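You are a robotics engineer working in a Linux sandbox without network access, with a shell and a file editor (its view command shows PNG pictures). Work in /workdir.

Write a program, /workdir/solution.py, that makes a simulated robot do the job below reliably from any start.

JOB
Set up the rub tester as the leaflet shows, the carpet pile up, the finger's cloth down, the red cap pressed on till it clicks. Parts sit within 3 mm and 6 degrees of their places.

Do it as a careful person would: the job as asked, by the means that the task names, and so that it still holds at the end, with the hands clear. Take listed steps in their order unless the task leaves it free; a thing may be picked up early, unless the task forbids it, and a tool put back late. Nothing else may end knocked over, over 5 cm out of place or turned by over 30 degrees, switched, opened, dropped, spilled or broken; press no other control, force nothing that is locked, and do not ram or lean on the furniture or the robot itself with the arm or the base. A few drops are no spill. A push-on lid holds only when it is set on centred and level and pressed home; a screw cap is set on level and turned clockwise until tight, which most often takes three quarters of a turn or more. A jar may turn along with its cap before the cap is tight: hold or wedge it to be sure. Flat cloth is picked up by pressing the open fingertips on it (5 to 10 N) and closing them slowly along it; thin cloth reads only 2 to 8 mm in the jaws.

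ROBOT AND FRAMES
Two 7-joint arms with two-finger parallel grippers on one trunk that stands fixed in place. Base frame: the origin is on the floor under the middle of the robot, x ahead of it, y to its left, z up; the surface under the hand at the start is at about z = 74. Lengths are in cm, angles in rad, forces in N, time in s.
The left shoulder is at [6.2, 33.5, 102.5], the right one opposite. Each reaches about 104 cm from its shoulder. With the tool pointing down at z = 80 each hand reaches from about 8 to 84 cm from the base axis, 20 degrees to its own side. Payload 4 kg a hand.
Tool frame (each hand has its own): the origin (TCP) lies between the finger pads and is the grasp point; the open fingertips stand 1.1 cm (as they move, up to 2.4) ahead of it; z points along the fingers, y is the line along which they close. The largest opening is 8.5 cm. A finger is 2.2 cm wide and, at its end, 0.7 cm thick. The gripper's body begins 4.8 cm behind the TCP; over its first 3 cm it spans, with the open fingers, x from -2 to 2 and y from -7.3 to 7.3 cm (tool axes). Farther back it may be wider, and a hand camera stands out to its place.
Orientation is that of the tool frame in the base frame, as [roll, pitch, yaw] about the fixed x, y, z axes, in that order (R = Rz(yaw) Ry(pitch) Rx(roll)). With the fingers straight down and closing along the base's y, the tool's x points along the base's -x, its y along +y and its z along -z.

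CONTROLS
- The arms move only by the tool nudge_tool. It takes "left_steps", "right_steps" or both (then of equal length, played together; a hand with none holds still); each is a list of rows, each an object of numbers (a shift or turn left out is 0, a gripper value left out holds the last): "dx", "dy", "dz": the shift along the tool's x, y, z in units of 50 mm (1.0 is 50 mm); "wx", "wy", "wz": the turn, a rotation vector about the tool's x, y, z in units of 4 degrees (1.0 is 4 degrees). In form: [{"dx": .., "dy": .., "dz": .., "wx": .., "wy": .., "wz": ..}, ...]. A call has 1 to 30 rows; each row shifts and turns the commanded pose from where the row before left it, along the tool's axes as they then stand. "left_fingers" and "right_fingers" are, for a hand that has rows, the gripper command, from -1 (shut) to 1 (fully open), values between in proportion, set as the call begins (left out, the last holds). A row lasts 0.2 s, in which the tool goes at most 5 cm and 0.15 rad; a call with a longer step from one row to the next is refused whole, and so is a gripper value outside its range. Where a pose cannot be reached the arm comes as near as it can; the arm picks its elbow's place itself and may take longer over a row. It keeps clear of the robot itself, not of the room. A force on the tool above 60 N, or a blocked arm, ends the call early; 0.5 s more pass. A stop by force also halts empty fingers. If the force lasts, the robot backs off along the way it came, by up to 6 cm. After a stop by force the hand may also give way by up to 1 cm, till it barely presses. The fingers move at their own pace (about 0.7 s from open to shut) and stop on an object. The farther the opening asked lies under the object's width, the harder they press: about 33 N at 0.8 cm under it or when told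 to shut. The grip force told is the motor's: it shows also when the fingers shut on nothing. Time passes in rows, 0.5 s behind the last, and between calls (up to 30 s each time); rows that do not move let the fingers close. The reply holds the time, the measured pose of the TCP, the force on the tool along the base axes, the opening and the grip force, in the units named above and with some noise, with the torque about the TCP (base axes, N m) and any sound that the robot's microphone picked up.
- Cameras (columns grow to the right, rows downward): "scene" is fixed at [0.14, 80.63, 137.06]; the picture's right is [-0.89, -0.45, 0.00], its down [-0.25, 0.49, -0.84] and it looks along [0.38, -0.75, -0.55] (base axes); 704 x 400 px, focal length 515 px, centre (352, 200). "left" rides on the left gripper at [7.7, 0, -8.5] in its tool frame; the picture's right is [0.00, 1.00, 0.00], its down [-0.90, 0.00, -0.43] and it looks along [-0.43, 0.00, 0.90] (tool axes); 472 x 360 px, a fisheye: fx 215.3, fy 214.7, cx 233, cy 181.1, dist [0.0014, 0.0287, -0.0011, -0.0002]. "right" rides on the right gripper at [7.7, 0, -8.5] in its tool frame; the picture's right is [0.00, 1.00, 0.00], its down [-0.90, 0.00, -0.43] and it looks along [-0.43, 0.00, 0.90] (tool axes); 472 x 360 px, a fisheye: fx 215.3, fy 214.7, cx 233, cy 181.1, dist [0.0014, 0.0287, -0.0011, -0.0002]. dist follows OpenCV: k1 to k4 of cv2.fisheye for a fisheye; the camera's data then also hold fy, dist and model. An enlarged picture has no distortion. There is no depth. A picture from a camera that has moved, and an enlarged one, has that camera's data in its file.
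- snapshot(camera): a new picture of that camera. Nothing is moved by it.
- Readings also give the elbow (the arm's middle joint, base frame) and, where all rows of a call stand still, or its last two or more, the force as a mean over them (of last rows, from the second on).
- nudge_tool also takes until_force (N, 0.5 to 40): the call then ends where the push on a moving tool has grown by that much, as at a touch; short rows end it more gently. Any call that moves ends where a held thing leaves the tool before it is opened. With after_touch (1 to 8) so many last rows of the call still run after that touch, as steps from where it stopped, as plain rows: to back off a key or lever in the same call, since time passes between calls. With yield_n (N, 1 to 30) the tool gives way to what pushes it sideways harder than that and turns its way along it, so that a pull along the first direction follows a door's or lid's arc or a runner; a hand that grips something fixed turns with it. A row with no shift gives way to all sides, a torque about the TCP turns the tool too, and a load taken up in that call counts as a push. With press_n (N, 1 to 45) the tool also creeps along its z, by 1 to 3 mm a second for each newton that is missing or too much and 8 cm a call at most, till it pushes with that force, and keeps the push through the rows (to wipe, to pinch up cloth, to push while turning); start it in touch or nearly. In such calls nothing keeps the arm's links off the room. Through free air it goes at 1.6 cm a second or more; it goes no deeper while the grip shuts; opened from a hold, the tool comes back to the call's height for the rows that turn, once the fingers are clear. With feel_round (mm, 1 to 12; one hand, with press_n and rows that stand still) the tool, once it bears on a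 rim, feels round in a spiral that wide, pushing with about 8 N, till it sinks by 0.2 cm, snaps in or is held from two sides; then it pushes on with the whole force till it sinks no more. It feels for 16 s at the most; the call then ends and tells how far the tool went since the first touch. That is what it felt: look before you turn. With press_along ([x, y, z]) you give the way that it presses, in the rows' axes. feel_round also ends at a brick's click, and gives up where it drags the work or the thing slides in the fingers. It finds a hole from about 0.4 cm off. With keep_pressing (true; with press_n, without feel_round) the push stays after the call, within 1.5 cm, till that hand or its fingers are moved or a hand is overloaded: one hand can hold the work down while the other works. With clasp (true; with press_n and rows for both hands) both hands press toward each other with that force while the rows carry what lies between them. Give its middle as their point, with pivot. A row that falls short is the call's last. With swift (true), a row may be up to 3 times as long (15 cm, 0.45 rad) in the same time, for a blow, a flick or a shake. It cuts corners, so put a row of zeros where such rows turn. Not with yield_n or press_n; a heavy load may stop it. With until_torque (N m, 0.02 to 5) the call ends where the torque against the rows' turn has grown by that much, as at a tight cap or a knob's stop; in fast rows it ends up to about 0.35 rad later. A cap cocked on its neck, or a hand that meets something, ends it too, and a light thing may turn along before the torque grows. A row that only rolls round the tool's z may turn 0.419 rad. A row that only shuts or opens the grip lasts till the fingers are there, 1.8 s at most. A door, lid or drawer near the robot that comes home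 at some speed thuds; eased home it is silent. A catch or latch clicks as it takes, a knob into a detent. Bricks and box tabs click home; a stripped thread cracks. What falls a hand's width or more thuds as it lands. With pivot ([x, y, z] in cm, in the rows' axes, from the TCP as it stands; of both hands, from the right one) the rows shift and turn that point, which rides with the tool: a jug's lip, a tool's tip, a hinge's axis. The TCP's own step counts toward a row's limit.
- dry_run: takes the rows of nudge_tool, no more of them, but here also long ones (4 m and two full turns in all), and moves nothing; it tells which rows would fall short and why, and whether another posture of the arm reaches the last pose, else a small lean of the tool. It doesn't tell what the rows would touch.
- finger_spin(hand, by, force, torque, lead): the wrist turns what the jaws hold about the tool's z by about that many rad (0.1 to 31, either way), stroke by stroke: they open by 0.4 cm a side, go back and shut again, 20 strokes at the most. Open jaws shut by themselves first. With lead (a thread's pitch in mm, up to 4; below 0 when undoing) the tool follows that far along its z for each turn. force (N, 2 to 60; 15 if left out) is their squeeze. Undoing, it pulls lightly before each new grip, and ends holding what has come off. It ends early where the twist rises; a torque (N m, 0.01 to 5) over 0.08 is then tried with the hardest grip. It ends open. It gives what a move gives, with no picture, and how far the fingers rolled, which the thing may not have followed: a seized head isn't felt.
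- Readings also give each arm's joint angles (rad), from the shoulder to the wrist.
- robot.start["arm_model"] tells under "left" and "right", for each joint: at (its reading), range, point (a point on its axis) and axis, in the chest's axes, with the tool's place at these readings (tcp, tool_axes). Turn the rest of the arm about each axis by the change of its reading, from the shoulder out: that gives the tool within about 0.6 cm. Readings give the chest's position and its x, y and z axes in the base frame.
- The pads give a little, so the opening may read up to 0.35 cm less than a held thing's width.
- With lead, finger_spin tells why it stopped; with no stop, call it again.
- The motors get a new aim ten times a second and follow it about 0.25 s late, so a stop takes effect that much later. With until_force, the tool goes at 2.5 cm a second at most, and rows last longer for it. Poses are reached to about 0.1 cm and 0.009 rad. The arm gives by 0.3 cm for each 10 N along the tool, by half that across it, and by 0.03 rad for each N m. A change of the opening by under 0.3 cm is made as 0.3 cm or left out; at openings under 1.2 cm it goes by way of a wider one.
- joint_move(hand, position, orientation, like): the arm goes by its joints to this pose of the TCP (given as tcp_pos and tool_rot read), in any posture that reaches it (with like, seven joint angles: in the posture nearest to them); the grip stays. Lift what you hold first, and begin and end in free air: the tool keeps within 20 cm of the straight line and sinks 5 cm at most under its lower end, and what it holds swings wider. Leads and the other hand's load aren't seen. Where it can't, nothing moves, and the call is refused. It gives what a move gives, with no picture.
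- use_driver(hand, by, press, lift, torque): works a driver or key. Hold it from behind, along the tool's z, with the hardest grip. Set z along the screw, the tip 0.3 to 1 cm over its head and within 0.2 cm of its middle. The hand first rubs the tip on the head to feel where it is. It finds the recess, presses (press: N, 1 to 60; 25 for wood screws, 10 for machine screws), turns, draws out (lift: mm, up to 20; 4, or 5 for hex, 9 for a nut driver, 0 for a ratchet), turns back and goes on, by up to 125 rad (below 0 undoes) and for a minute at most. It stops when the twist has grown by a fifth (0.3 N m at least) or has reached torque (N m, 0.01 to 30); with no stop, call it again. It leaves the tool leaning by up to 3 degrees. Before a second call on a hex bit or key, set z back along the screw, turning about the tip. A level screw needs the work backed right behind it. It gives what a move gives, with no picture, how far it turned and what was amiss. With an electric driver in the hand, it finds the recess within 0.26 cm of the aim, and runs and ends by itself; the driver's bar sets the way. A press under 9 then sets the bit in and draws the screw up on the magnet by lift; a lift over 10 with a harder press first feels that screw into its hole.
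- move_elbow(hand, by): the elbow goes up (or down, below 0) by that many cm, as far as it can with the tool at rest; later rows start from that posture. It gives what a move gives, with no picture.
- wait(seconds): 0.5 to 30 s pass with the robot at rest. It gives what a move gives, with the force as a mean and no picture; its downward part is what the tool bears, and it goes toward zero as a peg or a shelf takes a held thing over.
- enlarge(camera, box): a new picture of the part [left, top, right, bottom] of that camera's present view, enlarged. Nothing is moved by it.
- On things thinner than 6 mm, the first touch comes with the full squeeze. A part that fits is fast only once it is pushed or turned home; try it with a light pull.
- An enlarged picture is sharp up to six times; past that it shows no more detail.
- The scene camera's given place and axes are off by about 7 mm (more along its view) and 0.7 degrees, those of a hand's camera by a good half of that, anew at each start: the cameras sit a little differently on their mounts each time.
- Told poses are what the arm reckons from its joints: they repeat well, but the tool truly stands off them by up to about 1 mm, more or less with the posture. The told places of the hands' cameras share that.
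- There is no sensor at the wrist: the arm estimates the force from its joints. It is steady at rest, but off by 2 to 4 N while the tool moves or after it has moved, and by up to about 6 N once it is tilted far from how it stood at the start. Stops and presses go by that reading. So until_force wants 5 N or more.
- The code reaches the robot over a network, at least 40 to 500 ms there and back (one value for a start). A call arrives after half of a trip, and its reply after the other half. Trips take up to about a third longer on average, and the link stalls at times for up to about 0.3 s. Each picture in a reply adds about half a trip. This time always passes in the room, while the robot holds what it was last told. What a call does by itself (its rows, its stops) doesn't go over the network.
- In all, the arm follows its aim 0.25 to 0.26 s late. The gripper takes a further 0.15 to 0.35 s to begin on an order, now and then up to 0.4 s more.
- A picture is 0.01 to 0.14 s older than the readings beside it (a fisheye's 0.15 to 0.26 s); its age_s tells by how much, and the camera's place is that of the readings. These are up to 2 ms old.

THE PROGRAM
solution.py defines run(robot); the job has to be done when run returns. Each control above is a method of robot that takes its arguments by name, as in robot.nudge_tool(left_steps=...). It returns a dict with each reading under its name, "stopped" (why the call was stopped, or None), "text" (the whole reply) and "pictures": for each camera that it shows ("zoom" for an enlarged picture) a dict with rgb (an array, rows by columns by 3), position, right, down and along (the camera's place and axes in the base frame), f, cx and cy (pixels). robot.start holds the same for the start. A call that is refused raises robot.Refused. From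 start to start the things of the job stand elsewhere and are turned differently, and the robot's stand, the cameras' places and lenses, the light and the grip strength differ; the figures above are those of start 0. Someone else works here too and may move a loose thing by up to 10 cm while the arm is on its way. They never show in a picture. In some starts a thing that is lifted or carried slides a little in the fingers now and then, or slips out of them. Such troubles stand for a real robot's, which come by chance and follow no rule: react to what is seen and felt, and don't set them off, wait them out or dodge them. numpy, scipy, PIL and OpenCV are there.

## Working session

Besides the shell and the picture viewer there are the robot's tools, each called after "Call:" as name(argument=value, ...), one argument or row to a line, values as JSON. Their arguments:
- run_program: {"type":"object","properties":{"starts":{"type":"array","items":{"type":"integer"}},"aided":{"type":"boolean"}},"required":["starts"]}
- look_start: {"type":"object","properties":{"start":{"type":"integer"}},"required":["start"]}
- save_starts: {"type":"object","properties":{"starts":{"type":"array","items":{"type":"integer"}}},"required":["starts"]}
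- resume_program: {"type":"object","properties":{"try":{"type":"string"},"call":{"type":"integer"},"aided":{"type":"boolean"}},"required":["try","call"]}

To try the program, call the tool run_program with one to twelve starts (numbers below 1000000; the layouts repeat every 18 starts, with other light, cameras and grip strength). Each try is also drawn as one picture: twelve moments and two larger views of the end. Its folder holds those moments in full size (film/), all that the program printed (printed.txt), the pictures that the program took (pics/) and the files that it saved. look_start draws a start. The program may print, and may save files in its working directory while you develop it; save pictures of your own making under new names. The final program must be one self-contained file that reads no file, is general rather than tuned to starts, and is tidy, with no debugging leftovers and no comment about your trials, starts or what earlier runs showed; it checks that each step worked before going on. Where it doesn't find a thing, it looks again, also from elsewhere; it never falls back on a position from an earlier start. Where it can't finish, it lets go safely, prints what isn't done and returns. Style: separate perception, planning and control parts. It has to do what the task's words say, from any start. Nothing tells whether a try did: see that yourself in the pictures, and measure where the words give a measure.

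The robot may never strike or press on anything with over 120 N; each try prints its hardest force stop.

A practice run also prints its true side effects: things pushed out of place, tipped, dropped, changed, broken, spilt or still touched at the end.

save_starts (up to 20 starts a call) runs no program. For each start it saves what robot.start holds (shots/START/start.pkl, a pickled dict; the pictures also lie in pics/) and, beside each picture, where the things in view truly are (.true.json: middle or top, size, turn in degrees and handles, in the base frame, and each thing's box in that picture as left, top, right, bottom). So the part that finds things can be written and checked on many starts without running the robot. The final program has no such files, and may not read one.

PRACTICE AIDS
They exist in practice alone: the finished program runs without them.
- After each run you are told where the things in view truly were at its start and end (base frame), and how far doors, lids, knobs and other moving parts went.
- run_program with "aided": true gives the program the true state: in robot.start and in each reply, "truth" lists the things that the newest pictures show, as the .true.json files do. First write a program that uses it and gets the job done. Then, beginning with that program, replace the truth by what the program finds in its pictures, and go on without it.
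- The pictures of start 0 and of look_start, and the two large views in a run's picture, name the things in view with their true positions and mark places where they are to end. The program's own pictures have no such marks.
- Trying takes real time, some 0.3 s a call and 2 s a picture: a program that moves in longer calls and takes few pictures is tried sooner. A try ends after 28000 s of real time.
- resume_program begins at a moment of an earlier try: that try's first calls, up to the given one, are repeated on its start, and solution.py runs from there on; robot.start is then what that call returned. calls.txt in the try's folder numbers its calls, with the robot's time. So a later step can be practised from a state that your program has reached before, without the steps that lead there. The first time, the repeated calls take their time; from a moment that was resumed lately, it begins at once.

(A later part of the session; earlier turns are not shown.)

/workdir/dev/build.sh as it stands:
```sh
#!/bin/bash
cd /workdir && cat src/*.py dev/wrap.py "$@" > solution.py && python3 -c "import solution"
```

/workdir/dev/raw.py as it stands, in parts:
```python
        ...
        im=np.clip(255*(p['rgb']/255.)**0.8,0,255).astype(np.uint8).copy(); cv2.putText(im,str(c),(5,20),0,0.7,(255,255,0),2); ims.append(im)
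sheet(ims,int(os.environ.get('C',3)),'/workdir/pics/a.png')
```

```bash
cd /workdir && python3 - <<'E'
import cv2, numpy as np
ims=[]
for n in ['407','408','411','412','433']:
    im=cv2.imread(f'runs/032_start93/pics/{n}_zoom.png'); print(im.shape)
    im=cv2.resize(im,(600,600)); cv2.putText(im,n,(5,25),0,0.9,(0,255,255),2); ims.append(im)
ims.append(np.zeros_like(ims[0]))
cv2.imwrite('pics/a.png',np.vstack([np.hstack(ims[:3]),np.hstack(ims[3:])]))
E
cat runs/032_start93/pics/433_zoom.json; cat dev/resume.py
```

```text
(472, 472, 3)
(472, 472, 3)
(472, 472, 3)
(472, 472, 3)
(472, 472, 3)
{"position": [58.7, 26.38, 102.21], "right": [0.9999, -0.0031, -0.0149], "down": [0.0033, -0.9104, 0.4137], "along": [-0.0148, -0.4137, -0.9103], "f": 275.5, "cx": 238.4, "cy": 362.2, "age_s": 0.244}# resume.py run call : builds a solution that goes on from the scene as noted at that call
exec(open('/workdir/dev/lib.py').read())
import subprocess
run,call=sys.argv[1],int(sys.argv[2])
f=[f for f in pickle.load(open(f'/workdir/runs/{run}/fits.pkl','rb')) if f['call']<=call][-1]
st=pickle.load(open(f'/workdir/runs/{run}/log.pkl','rb'))[0][2]
pic={k:(np.asarray(v).tolist() if not isinstance(v,str) else v) for k,v in st['pictures']['left'].items()}
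open('/tmp/h.py','w').write(f'''
_STATE = {dict(mount=f['mount'].tolist(),tint=f['tint'].tolist(),bodies={n:b.tolist() for n,b in f['bodies'].items()},pic=pic)!r}
def _prepare(self):
    cam = self.hand.camera; cam.mount = np.array(_STATE['mount']); cam.bench_tint = np.array(_STATE['tint'])
    shapes = dict(tester=TESTER, leaflet=LEAFLET, **{{p.name: p.shape for p in PARTS}})
    bodies = {{n: Body(shapes[n], np.array(b)) for n, b in _STATE['bodies'].items()}}
    self.scene = Scene(Body(TESTER, np.array({pickle.load(open(f'/workdir/runs/{run}/fits.pkl','rb'))[0]['bodies']['tester'].tolist()}))); self.scene.bodies.update(dict(bodies, tester=self.scene.calibrated))
    for p in PARTS:
        if not self.scene.is_in_place(p): break
        self.scene.fitted.add(p)
    self.clicked = CAP in self.scene.fitted; self.handled = self.due
    if {bool(os.environ.get('ALL'))}:
        for p in PARTS: self.scene.bodies[p.name] = Body(p.shape, self.scene.place_of(p)); self.scene.fitted.add(p)
        self.clicked = True; self.handled = None; return
    self.recover()
Job.prepare = _prepare
_hand_init = Hand.__init__
def _hi(s, robot, side):
    robot.start.setdefault('arm_model', {{side: dict(point=v['point'], range=v['range']) for side, v in {({s:dict(point=np.asarray(v['point']).tolist(),range=np.asarray(v['range']).tolist()) for s,v in st['arm_model'].items()})!r}.items()}})
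    robot.start.setdefault('chest position', {np.asarray(st['chest position']).tolist()!r})
    robot.start['pictures'].setdefault(side, dict(_STATE['pic'], rgb=np.zeros((360, 472, 3), np.uint8)))
    _hand_init(s, robot, side)
Hand.__init__ = _hi
''')
subprocess.run(['/workdir/dev/build.sh','/tmp/h.py'])
```

View /workdir/pics/a.png

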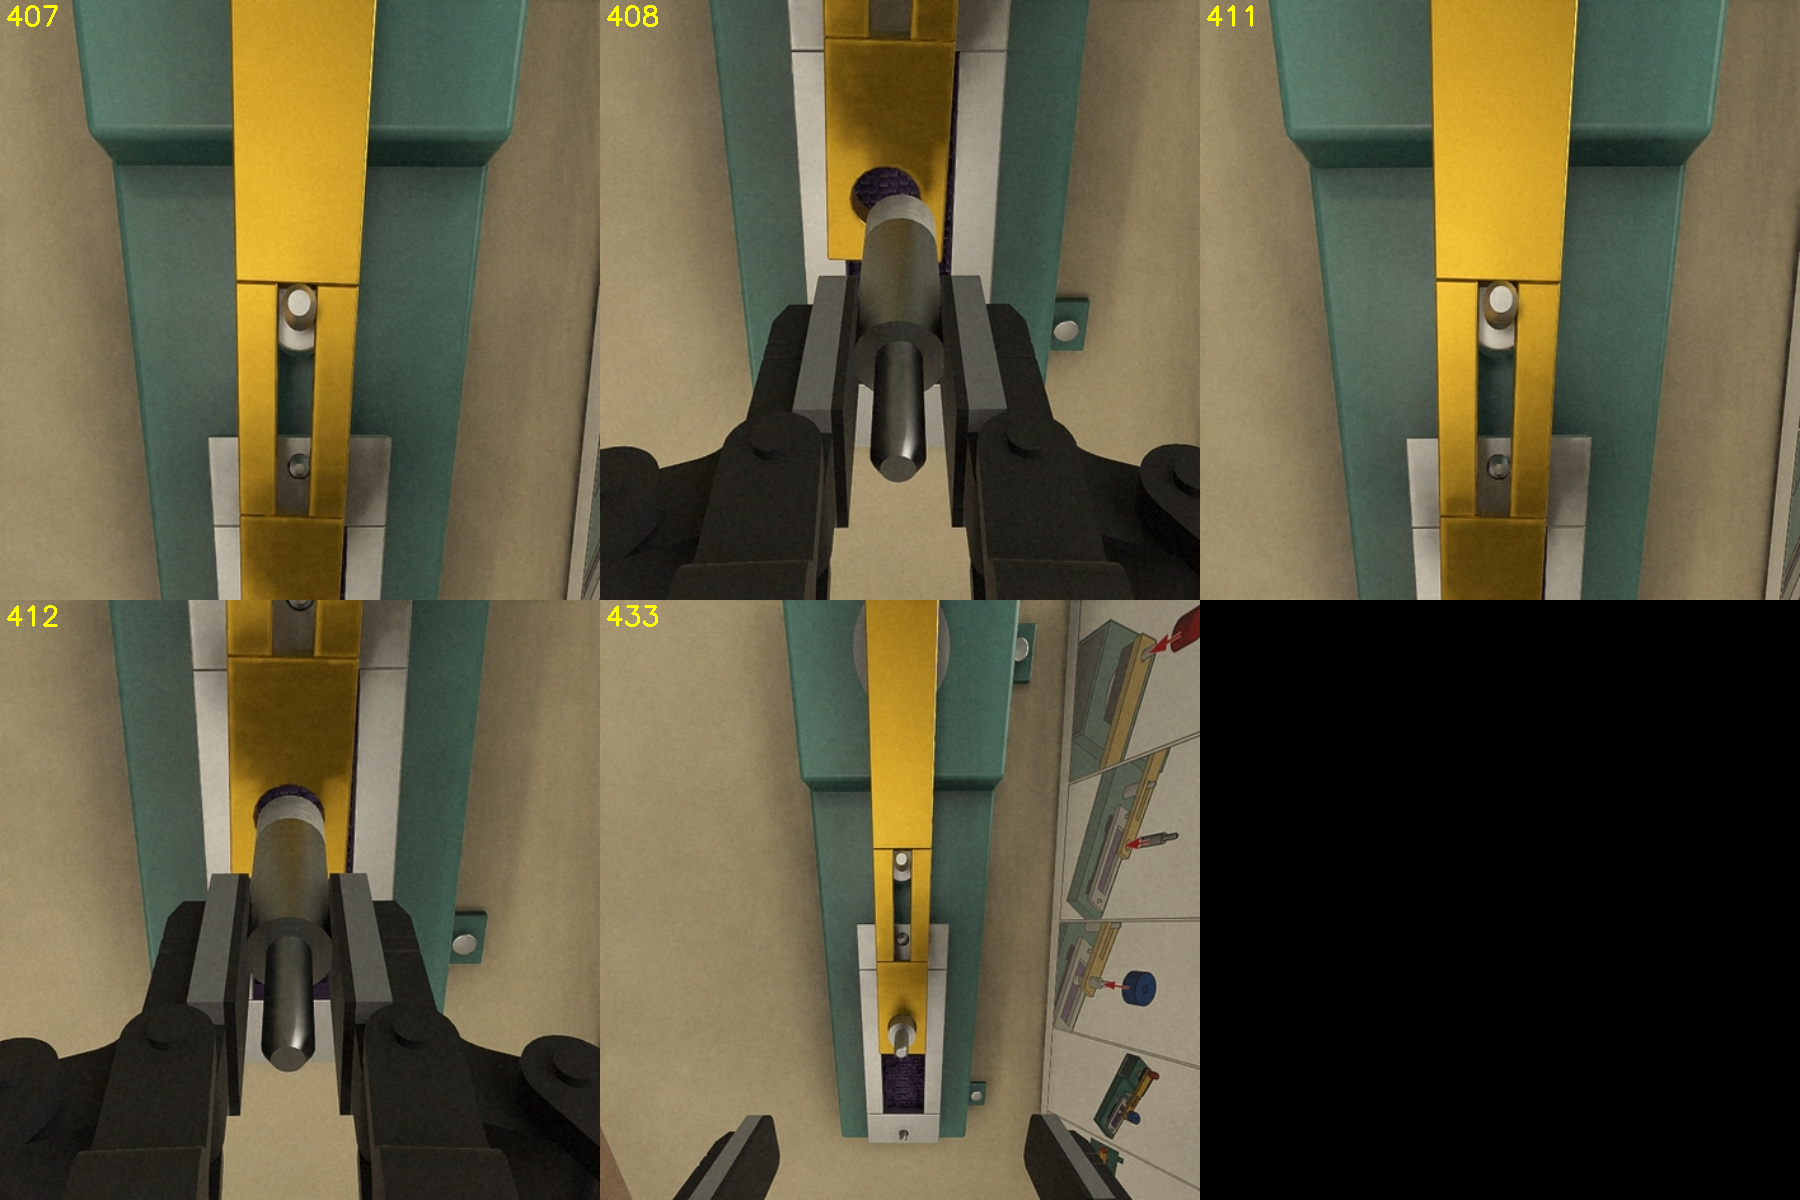

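Call:
run_program(
  starts=[94,95,96,97,98,99],
)

```text
start 94: the program ran to its end; ended at 514 s after 378 calls; force stops 0; side effects: none; picture: runs/033_start94/film.png
truly, at the start (base frame, cm): purple carpet specimen middle [38.2, 11.8, 74.5], turned 116.0 degrees; hold-down frame middle [40.8, -8.5, 74.4], turned -154.0 degrees; crank block middle [53.4, 38.2, 76.1], turned -78.0 degrees; rubbing arm middle [32.1, 45.1, 74.5], turned 79.0 degrees; rubbing finger middle [38.4, 26.5, 77.8], turned -103.0 degrees; blue ring weight middle [28.9, 14.9, 75.1], turned -89.0 degrees; red retaining cap middle [29.1, 5.6, 75.2], turned 109.0 degrees
truly, at the end (base frame, cm): purple carpet specimen middle [53.5, 6.4, 77.5], turned 90.0 degrees; hold-down frame middle [53.5, 6.4, 78.4], turned -90.0 degrees; crank block middle [53.5, 27.5, 81.1], turned -91.0 degrees; rubbing arm middle [53.5, 18.9, 81.1], turned -90.0 degrees; rubbing finger middle [53.5, 9.0, 81.8], turned -113.0 degrees; blue ring weight middle [53.5, 9.1, 84.3], turned -74.0 degrees; red retaining cap middle [53.5, 29.3, 82.9], turned 157.0 degrees; leaflet middle [75.8, 3.3, 87.3], turned -87.0 degrees; blue tube plug middle [32.6, -43.3, 74.7], turned 179.0 degrees; blue tube plug middle [40.6, -43.3, 74.7], turned 179.0 degrees; green tube plug middle [36.6, -25.3, 74.7], turned 179.0 degrees; green tube plug middle [28.6, -25.3, 74.7], turned 179.0 degrees; yellow tube plug middle [44.6, -25.3, 74.7], turned 179.0 degrees
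The rub tester is set up.

start 95: the program ran to its end; ended at 497 s after 405 calls; force stops 0; side effects: none; picture: runs/033_start95/film.png
truly, at the start (base frame, cm): purple carpet specimen middle [63.2, -11.8, 74.5], turned -60.0 degrees; hold-down frame middle [47.3, -1.3, 74.4], turned -121.0 degrees; crank block middle [56.3, 36.5, 76.1], turned -68.0 degrees; rubbing arm middle [43.8, 31.9, 74.5], turned -91.0 degrees; rubbing finger middle [58.2, 11.0, 77.8], turned -77.0 degrees; blue ring weight middle [58.6, 16.9, 75.1], turned -100.0 degrees; red retaining cap middle [49.1, 30.8, 75.2], turned 139.0 degrees; green tube plug middle [43.6, -25.3, 74.7], turned 179.0 degrees; green tube plug middle [51.6, -25.3, 74.7], turned 179.0 degrees; yellow tube plug middle [59.6, -25.3, 74.7], turned 179.0 degrees
truly, at the end (base frame, cm): purple carpet specimen middle [68.5, 6.5, 77.5], turned -90.0 degrees; hold-down frame middle [68.5, 6.4, 78.4], turned -90.0 degrees; crank block middle [68.5, 27.5, 81.1], turned -90.0 degrees; rubbing arm middle [68.5, 19.0, 81.1], turned -90.0 degrees; rubbing finger middle [68.4, 9.0, 81.8], turned -77.0 degrees; blue ring weight middle [68.5, 9.1, 84.3], turned 12.0 degrees; red retaining cap middle [68.5, 29.3, 82.9], turned 148.0 degrees; leaflet middle [88.3, 7.9, 87.3], turned -90.0 degrees; blue tube plug middle [47.6, -43.3, 74.7], turned 179.0 degrees; green tube plug middle [43.6, -25.3, 74.7], turned 179.0 degrees; green tube plug middle [51.6, -25.3, 74.7], turned 179.0 degrees; blue tube plug middle [55.6, -43.3, 74.7], turned 179.0 degrees; yellow tube plug middle [59.6, -25.3, 74.7], turned 179.0 degrees
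The rub tester is set up.

start 96: the program ran to its end; ended at 522 s after 414 calls; force stops 0; side effects: none; picture: runs/033_start96/film.png
truly, at the start (base frame, cm): purple carpet specimen middle [61.8, -6.9, 74.5], turned -120.0 degrees; hold-down frame middle [46.9, -4.3, 74.4], turned 101.0 degrees; crank block middle [54.3, 19.8, 76.1], turned 105.0 degrees; rubbing arm middle [46.8, 37.1, 74.5], turned -108.0 degrees; rubbing finger middle [59.4, 30.9, 77.8], turned -120.0 degrees; blue ring weight middle [47.7, 13.1, 75.1], turned -180.0 degrees; red retaining cap middle [42.4, 18.6, 75.2], turned -15.0 degrees; green tube plug middle [43.6, -20.3, 74.7], turned 179.0 degrees; green tube plug middle [51.6, -20.3, 74.7], turned 179.0 degrees; yellow tube plug middle [59.6, -20.3, 74.7], turned 179.0 degrees; blue tube plug middle [47.6, -38.3, 74.7], turned 179.0 degrees; blue tube plug middle [55.6, -38.3, 74.7], turned 179.0 degrees
truly, at the end (base frame, cm): purple carpet specimen middle [68.5, 11.5, 77.5], turned -90.0 degrees; hold-down frame middle [68.5, 11.5, 78.4], turned 90.0 degrees; crank block middle [68.4, 32.5, 81.1], turned -89.0 degrees; rubbing arm middle [68.5, 23.9, 81.1], turned -90.0 degrees; rubbing finger middle [68.5, 14.0, 81.8], turned -52.0 degrees; blue ring weight middle [68.5, 14.1, 84.3], turned -168.0 degrees; red retaining cap middle [68.4, 34.3, 82.9], turned 13.0 degrees; leaflet middle [91.6, 7.3, 87.3], turned -98.0 degrees; blue tube plug middle [47.6, -38.3, 74.7], turned 179.0 degrees; green tube plug middle [43.6, -20.3, 74.7], turned 179.0 degrees; blue tube plug middle [55.6, -38.3, 74.7], turned 179.0 degrees; green tube plug middle [51.6, -20.3, 74.7], turned 179.0 degrees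; yellow tube plug middle [59.6, -20.3, 74.7], turned 179.0 degrees
The rub tester is set up.

start 97: the program ran to its end; ended at 608 s after 391 calls; force stops 0; side effects: none; picture: runs/033_start97/film.png
truly, at the start (base frame, cm): purple carpet specimen middle [56.5, -8.1, 74.5], turned -56.0 degrees; hold-down frame middle [40.2, -5.9, 74.4], turned 93.0 degrees; crank block middle [54.4, 39.0, 76.1], turned -22.0 degrees; rubbing arm middle [40.5, 22.4, 74.5], turned 105.0 degrees; rubbing finger middle [50.8, 30.6, 77.8], turned -56.0 degrees; blue ring weight middle [50.6, 10.5, 75.1], turned 149.0 degrees; red retaining cap middle [44.5, 39.8, 75.2], turned 177.0 degrees; green tube plug middle [38.6, -25.3, 74.7], turned 179.0 degrees; green tube plug middle [46.6, -25.3, 74.7], turned 179.0 degrees
truly, at the end (base frame, cm): purple carpet specimen middle [63.5, 6.5, 77.5], turned 90.0 degrees; hold-down frame middle [63.5, 6.4, 78.4], turned 90.0 degrees; crank block middle [63.5, 27.5, 81.1], turned -91.0 degrees; rubbing arm middle [63.5, 19.0, 81.1], turned -90.0 degrees; rubbing finger middle [63.5, 9.1, 81.8], turned -80.0 degrees; blue ring weight middle [63.5, 9.1, 84.3], turned 147.0 degrees; red retaining cap middle [63.6, 29.3, 82.9], turned 159.0 degrees; leaflet middle [89.8, 16.3, 87.3], turned -86.0 degrees; blue tube plug middle [42.6, -43.3, 74.7], turned 179.0 degrees; green tube plug middle [38.6, -25.3, 74.7], turned 179.0 degrees; blue tube plug middle [50.6, -43.3, 74.7], turned 179.0 degrees; green tube plug middle [46.6, -25.3, 74.7], turned 179.0 degrees; yellow tube plug middle [54.6, -25.3, 74.7], turned 179.0 degrees
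The rub tester is set up.

start 98: the program ran to its end; ended at 645 s after 425 calls; force stops 0; side effects: none; picture: runs/033_start98/film.png
truly, at the start (base frame, cm): purple carpet specimen middle [47.7, -1.4, 74.5], turned -114.0 degrees; hold-down frame middle [36.6, 0.1, 74.4], turned -80.0 degrees; crank block middle [52.4, 39.2, 76.1], turned -26.0 degrees; rubbing arm middle [35.8, 29.1, 74.5], turned 93.0 degrees; rubbing finger middle [45.2, 28.8, 77.8], turned -125.0 degrees; blue ring weight middle [50.2, 16.0, 75.1], turned -134.0 degrees; red retaining cap middle [44.1, 15.0, 75.2], turned -172.0 degrees; green tube plug middle [33.6, -25.3, 74.7], turned 179.0 degrees; green tube plug middle [41.6, -25.3, 74.7], turned 179.0 degrees; yellow tube plug middle [49.6, -25.3, 74.7], turned 179.0 degrees
truly, at the end (base frame, cm): purple carpet specimen middle [58.5, 6.4, 77.5], turned -90.0 degrees; hold-down frame middle [58.6, 6.6, 78.4], turned -90.0 degrees; crank block middle [58.5, 27.5, 81.1], turned -91.0 degrees; rubbing arm middle [58.5, 18.9, 81.1], turned -90.0 degrees; rubbing finger middle [58.5, 9.0, 81.8], turned -148.0 degrees; blue ring weight middle [58.5, 9.0, 84.3], turned -57.0 degrees; red retaining cap middle [58.5, 29.3, 82.9], turned -132.0 degrees; leaflet middle [79.7, 4.3, 87.3], turned -109.0 degrees; blue tube plug middle [37.6, -43.3, 74.7], turned 179.0 degrees; blue tube plug middle [45.6, -43.3, 74.7], turned 179.0 degrees; green tube plug middle [33.6, -25.3, 74.7], turned 179.0 degrees; green tube plug middle [41.6, -25.3, 74.7], turned 179.0 degrees; yellow tube plug middle [49.6, -25.3, 74.7], turned 179.0 degrees
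The rub tester is set up.

start 99: the program ran to its end; ended at 694 s after 448 calls; force stops 0; side effects: none; picture: runs/033_start99/film.png
truly, at the start (base frame, cm): purple carpet specimen middle [54.6, -0.3, 74.5], turned -93.0 degrees; hold-down frame middle [44.0, -12.1, 74.4], turned -105.0 degrees; crank block middle [54.1, 43.1, 76.1], turned 42.0 degrees; rubbing arm middle [47.5, 19.8, 74.5], turned -81.0 degrees; rubbing finger middle [59.5, 12.2, 77.8], turned -76.0 degrees; blue ring weight middle [56.4, 32.1, 75.1], turned -60.0 degrees; red retaining cap middle [45.2, 0.5, 75.2], turned -3.0 degrees; green tube plug middle [43.6, -25.3, 74.7], turned 179.0 degrees; green tube plug middle [51.6, -25.3, 74.7], turned 179.0 degrees; yellow tube plug middle [59.6, -25.3, 74.7], turned 179.0 degrees
truly, at the end (base frame, cm): purple carpet specimen middle [68.5, 6.5, 77.5], turned -90.0 degrees; hold-down frame middle [68.5, 6.4, 78.4], turned -90.0 degrees; crank block middle [68.4, 27.5, 81.1], turned -89.0 degrees; rubbing arm middle [68.5, 18.9, 81.1], turned -90.0 degrees; rubbing finger middle [68.5, 9.1, 81.8], turned -79.0 degrees; blue ring weight middle [68.5, 9.0, 84.3], turned -90.0 degrees; red retaining cap middle [68.4, 29.3, 82.9], turned 33.0 degrees; leaflet middle [88.1, 8.9, 87.3], turned -88.0 degrees; blue tube plug middle [47.6, -43.3, 74.7], turned 179.0 degrees; green tube plug middle [43.6, -25.3, 74.7], turned 179.0 degrees; green tube plug middle [51.6, -25.3, 74.7], turned 179.0 degrees; blue tube plug middle [55.6, -43.3, 74.7], turned 179.0 degrees; yellow tube plug middle [59.6, -25.3, 74.7], turned 179.0 degrees
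Setback: the arm isn't where it was seen
The rub tester is set up.
```

```bash
cd /workdir && cp solution.py final_v4.py && python3 - <<'E'
import cv2, numpy as np, glob
ims=[]
for r in sorted(glob.glob('runs/03[23]_start*')):
    fs=sorted(glob.glob(r+'/pics/*_zoom.png'),key=lambda f:int(f.split('/')[-1].split('_')[0]))
    im=cv2.resize(cv2.imread(fs[-3]),(400,400)); cv2.putText(im,r[-7:],(5,25),0,0.8,(0,255,255),2); ims.append(im)
cv2.imwrite('pics/ends.png',np.vstack([np.hstack(ims[i:i+4]) for i in range(0,12,4)]))
E
```

```text
(no output)
```

View /workdir/pics/ends.png

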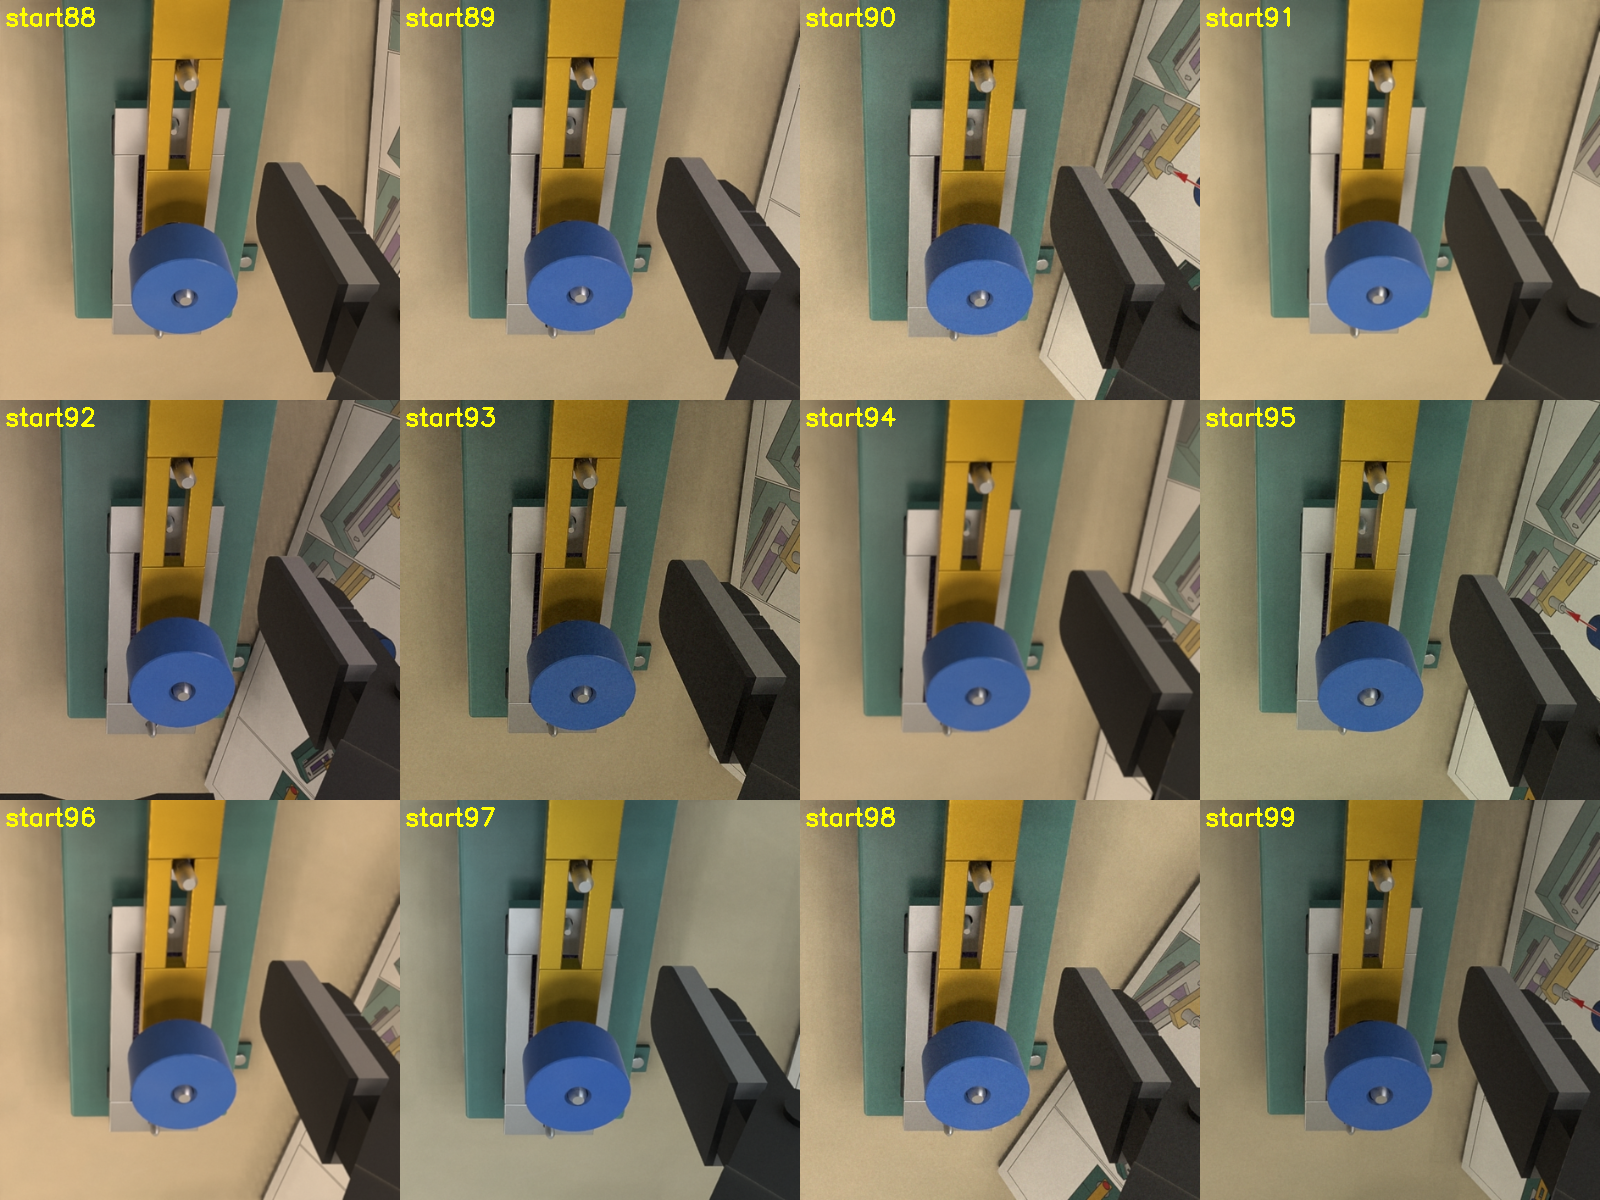

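Call:
run_program(
  starts=[100,101,102,103,104,105],
)

```text
start 100: the program ran to its end; ended at 660 s after 485 calls; force stops 0; side effects: none; picture: runs/034_start100/film.png
truly, at the start (base frame, cm): purple carpet specimen middle [55.2, -10.6, 74.5], turned 14.0 degrees; hold-down frame middle [36.2, -4.2, 74.4], turned -95.0 degrees; crank block middle [42.4, 27.3, 76.1], turned 124.0 degrees; rubbing arm middle [34.3, 21.6, 74.5], turned -101.0 degrees; rubbing finger middle [41.3, 21.2, 77.8], turned -64.0 degrees; blue ring weight middle [49.4, 8.5, 75.1], turned 12.0 degrees; red retaining cap middle [54.0, 41.0, 75.2], turned -85.0 degrees; green tube plug middle [33.6, -25.3, 74.7], turned 179.0 degrees; green tube plug middle [41.6, -25.3, 74.7], turned 179.0 degrees; yellow tube plug middle [49.6, -25.3, 74.7], turned 179.0 degrees; leaflet middle [77.1, 10.4, 87.3], turned -94.0 degrees
truly, at the end (base frame, cm): purple carpet specimen middle [58.5, 6.4, 77.5], turned 90.0 degrees; hold-down frame middle [58.5, 6.5, 78.4], turned -90.0 degrees; crank block middle [58.5, 27.4, 81.1], turned -92.0 degrees; rubbing arm middle [58.5, 19.0, 81.1], turned -90.0 degrees; rubbing finger middle [58.5, 9.1, 81.8], turned -70.0 degrees; blue ring weight middle [58.5, 9.1, 84.3], turned 85.0 degrees; red retaining cap middle [58.6, 29.2, 82.9], turned -107.0 degrees; leaflet middle [77.1, 10.4, 87.3], turned -94.0 degrees; blue tube plug middle [37.6, -43.3, 74.7], turned 179.0 degrees; blue tube plug middle [45.6, -43.3, 74.7], turned 179.0 degrees; green tube plug middle [33.6, -25.3, 74.7], turned 179.0 degrees; green tube plug middle [41.6, -25.3, 74.7], turned 179.0 degrees; yellow tube plug middle [49.6, -25.3, 74.7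], turned 179.0 degrees
Setback: stopped in row 6 (left hand): the held thing left the tool; the commanded pose is now the measured one
The rub tester is set up.

start 101: the program ran to its end; ended at 704 s after 475 calls; force stops 0; side effects: none; picture: runs/034_start101/film.png
truly, at the start (base frame, cm): purple carpet specimen middle [53.5, -3.8, 74.5], turned 91.0 degrees; hold-down frame middle [42.9, -1.0, 74.4], turned -88.0 degrees; crank block middle [48.4, 26.0, 76.1], turned 41.0 degrees; rubbing arm middle [48.3, 43.2, 74.5], turned 72.0 degrees; rubbing finger middle [54.3, 23.6, 77.8], turned -86.0 degrees; blue ring weight middle [54.7, 14.4, 75.1], turned 48.0 degrees; red retaining cap middle [48.2, 14.0, 75.2], turned -120.0 degrees; green tube plug middle [43.6, -25.3, 74.7], turned 179.0 degrees; green tube plug middle [51.6, -25.3, 74.7], turned 179.0 degrees; yellow tube plug middle [59.6, -25.3, 74.7], turned 179.0 degrees
truly, at the end (base frame, cm): purple carpet specimen middle [68.6, 6.5, 77.5], turned 90.0 degrees; hold-down frame middle [68.5, 6.5, 78.4], turned -90.0 degrees; crank block middle [68.5, 27.5, 81.1], turned -91.0 degrees; rubbing arm middle [68.5, 19.0, 81.1], turned -90.0 degrees; rubbing finger middle [68.5, 9.1, 81.8], turned -90.0 degrees; blue ring weight middle [68.5, 9.0, 84.3], turned 41.0 degrees; red retaining cap middle [68.6, 29.3, 82.9], turned -80.0 degrees; leaflet middle [90.9, 16.4, 87.3], turned -91.0 degrees; blue tube plug middle [47.6, -43.3, 74.7], turned 179.0 degrees; green tube plug middle [43.6, -25.3, 74.7], turned 179.0 degrees; green tube plug middle [51.6, -25.3, 74.7], turned 179.0 degrees; blue tube plug middle [55.6, -43.3, 74.7], turned 179.0 degrees; yellow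 tube plug middle [59.6, -25.3, 74.7], turned 179.0 degrees
Setback: the carpet isn't where it was seen
The rub tester is set up.

start 102: the program ran to its end; ended at 603 s after 419 calls; force stops 0; side effects: none; picture: runs/034_start102/film.png
truly, at the start (base frame, cm): purple carpet specimen middle [48.3, -11.4, 74.5], turned -44.0 degrees; hold-down frame middle [34.9, -10.9, 74.4], turned 88.0 degrees; crank block middle [43.5, 41.9, 76.1], turned 57.0 degrees; rubbing arm middle [31.6, 33.2, 74.5], turned 93.0 degrees; rubbing finger middle [43.9, 26.0, 77.8], turned -74.0 degrees; blue ring weight middle [42.5, 7.2, 75.1], turned 53.0 degrees; red retaining cap middle [32.8, 13.7, 75.2], turned 125.0 degrees; green tube plug middle [36.6, -25.3, 74.7], turned 179.0 degrees; yellow tube plug middle [44.6, -25.3, 74.7], turned 179.0 degrees; green tube plug middle [28.6, -25.3, 74.7], turned 179.0 degrees; leaflet middle [74.3, 7.9, 87.3], turned -105.0 degrees
truly, at the end (base frame, cm): purple carpet specimen middle [53.6, 6.5, 77.5], turned 90.0 degrees; hold-down frame middle [53.5, 6.4, 78.4], turned 90.0 degrees; crank block middle [53.5, 27.5, 81.1], turned -92.0 degrees; rubbing arm middle [53.5, 19.0, 81.1], turned -90.0 degrees; rubbing finger middle [53.4, 9.0, 81.8], turned -130.0 degrees; blue ring weight middle [53.5, 9.0, 84.3], turned 106.0 degrees; red retaining cap middle [53.6, 29.3, 82.9], turned 156.0 degrees; leaflet middle [74.3, 7.9, 87.3], turned -105.0 degrees; blue tube plug middle [32.6, -43.3, 74.7], turned 179.0 degrees; blue tube plug middle [40.6, -43.3, 74.7], turned 179.0 degrees; green tube plug middle [36.6, -25.3, 74.7], turned 179.0 degrees; green tube plug middle [28.6, -25.3, 74.7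], turned 179.0 degrees; yellow tube plug middle [44.6, -25.3, 74.7], turned 179.0 degrees
The rub tester is set up.

start 103: the program ran to its end; ended at 541 s after 452 calls; force stops 0; side effects: none; picture: runs/034_start103/film.png
truly, at the start (base frame, cm): purple carpet specimen middle [46.4, 0.9, 74.5], turned -117.0 degrees; hold-down frame middle [35.5, 5.9, 74.4], turned -82.0 degrees; crank block middle [44.3, 43.5, 76.1], turned 80.0 degrees; rubbing arm middle [34.2, 28.4, 74.5], turned -84.0 degrees; rubbing finger middle [49.6, 30.9, 77.8], turned -100.0 degrees; blue ring weight middle [44.0, 16.2, 75.1], turned -18.0 degrees; red retaining cap middle [43.2, 27.6, 75.2], turned -117.0 degrees; green tube plug middle [33.6, -20.3, 74.7], turned 179.0 degrees; green tube plug middle [41.6, -20.3, 74.7], turned 179.0 degrees; yellow tube plug middle [49.6, -20.3, 74.7], turned 179.0 degrees
truly, at the end (base frame, cm): purple carpet specimen middle [58.5, 11.4, 77.5], turned -90.0 degrees; hold-down frame middle [58.5, 11.5, 78.4], turned -90.0 degrees; crank block middle [58.4, 32.4, 81.1], turned -89.0 degrees; rubbing arm middle [58.4, 23.9, 81.1], turned -90.0 degrees; rubbing finger middle [58.4, 14.1, 81.8], turned -22.0 degrees; blue ring weight middle [58.4, 14.0, 84.3], turned -10.0 degrees; red retaining cap middle [58.4, 34.2, 82.9], turned -143.0 degrees; leaflet middle [83.5, 23.7, 87.3], turned -96.0 degrees; blue tube plug middle [37.6, -38.3, 74.7], turned 179.0 degrees; blue tube plug middle [45.6, -38.3, 74.7], turned 179.0 degrees; green tube plug middle [33.6, -20.3, 74.7], turned 179.0 degrees; green tube plug middle [41.6, -20.3, 74.7], turned 179.0 degrees; yellow tube plug middle [49.6, -20.3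, 74.7], turned 179.0 degrees
Setback: the cap isn't where it was seen
The rub tester is set up.

start 104: the program ran to its end; ended at 521 s after 405 calls; force stops 0; side effects: none; picture: runs/034_start104/film.png
truly, at the start (base frame, cm): purple carpet specimen middle [56.3, -7.8, 74.5], turned -104.0 degrees; hold-down frame middle [42.1, -0.9, 74.4], turned -88.0 degrees; crank block middle [49.8, 46.4, 76.1], turned -39.0 degrees; rubbing arm middle [40.8, 38.3, 74.5], turned 85.0 degrees; rubbing finger middle [53.0, 26.3, 77.8], turned -128.0 degrees; blue ring weight middle [57.9, 41.1, 75.1], turned -167.0 degrees; red retaining cap middle [47.3, 22.1, 75.2], turned -113.0 degrees; green tube plug middle [38.6, -20.3, 74.7], turned 179.0 degrees; green tube plug middle [46.6, -20.3, 74.7], turned 179.0 degrees; yellow tube plug middle [54.6, -20.3, 74.7], turned 179.0 degrees
truly, at the end (base frame, cm): purple carpet specimen middle [63.5, 11.5, 77.5], turned -90.0 degrees; hold-down frame middle [63.5, 11.5, 78.4], turned -90.0 degrees; crank block middle [63.4, 32.5, 81.1], turned -89.0 degrees; rubbing arm middle [63.4, 23.9, 81.1], turned -89.0 degrees; blue ring weight middle [63.4, 14.1, 84.3], turned 165.0 degrees; red retaining cap middle [63.4, 34.3, 82.9], turned -99.0 degrees; leaflet middle [85.1, 15.4, 87.3], turned -96.0 degrees; blue tube plug middle [42.6, -38.3, 74.7], turned 179.0 degrees; blue tube plug middle [50.6, -38.3, 74.7], turned 179.0 degrees; green tube plug middle [38.6, -20.3, 74.7], turned 179.0 degrees; green tube plug middle [46.6, -20.3, 74.7], turned 179.0 degrees; yellow tube plug middle [54.6, -20.3, 74.7], turned 179.0 degrees
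The rub tester is set up.

start 105: the program ran to its end; ended at 497 s after 388 calls; force stops 0; side effects: none; picture: runs/034_start105/film.png
truly, at the start (base frame, cm): purple carpet specimen middle [50.2, 1.5, 74.5], turned -121.0 degrees; hold-down frame middle [55.3, -14.2, 74.4], turned 29.0 degrees; crank block middle [56.7, 37.7, 76.1], turned -89.0 degrees; rubbing arm middle [39.9, 23.6, 74.5], turned 80.0 degrees; rubbing finger middle [54.5, 17.8, 77.8], turned -71.0 degrees; blue ring weight middle [49.3, 15.4, 75.1], turned -102.0 degrees; red retaining cap middle [55.7, 29.3, 75.2], turned 133.0 degrees; green tube plug middle [46.6, -25.3, 74.7], turned 179.0 degrees; green tube plug middle [38.6, -25.3, 74.7], turned 179.0 degrees; yellow tube plug middle [54.6, -25.3, 74.7], turned 179.0 degrees
truly, at the end (base frame, cm): purple carpet specimen middle [63.5, 6.5, 77.5], turned -90.0 degrees; hold-down frame middle [63.5, 6.4, 78.4], turned 90.0 degrees; crank block middle [63.5, 27.4, 81.1], turned -91.0 degrees; rubbing arm middle [63.5, 18.9, 81.1], turned -90.0 degrees; rubbing finger middle [63.6, 9.1, 81.8], turned -70.0 degrees; blue ring weight middle [63.5, 9.1, 84.3], turned -107.0 degrees; red retaining cap middle [63.5, 29.2, 82.9], turned -147.0 degrees; leaflet middle [88.0, 22.9, 87.3], turned -83.0 degrees; blue tube plug middle [42.6, -43.3, 74.7], turned 179.0 degrees; green tube plug middle [38.6, -25.3, 74.7], turned 179.0 degrees; blue tube plug middle [50.6, -43.3, 74.7], turned 179.0 degrees; green tube plug middle [46.6, -25.3, 74.7], turned 179.0 degrees; yellow tube plug middle [54.6, -25.3, 74.7], turned 179.0 degrees
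The rub tester is set up.
```

```bash
cd /workdir && python3 - <<'E'
import cv2, numpy as np, glob
fs=sorted(glob.glob('runs/034_start104/pics/*_zoom.png'),key=lambda f:int(f.split('/')[-1].split('_')[0]))
cv2.imwrite('pics/a.png',np.hstack([cv2.resize(cv2.imread(f),(400,400)) for f in fs[-4:]]))
E
```

```text
(no output)
```

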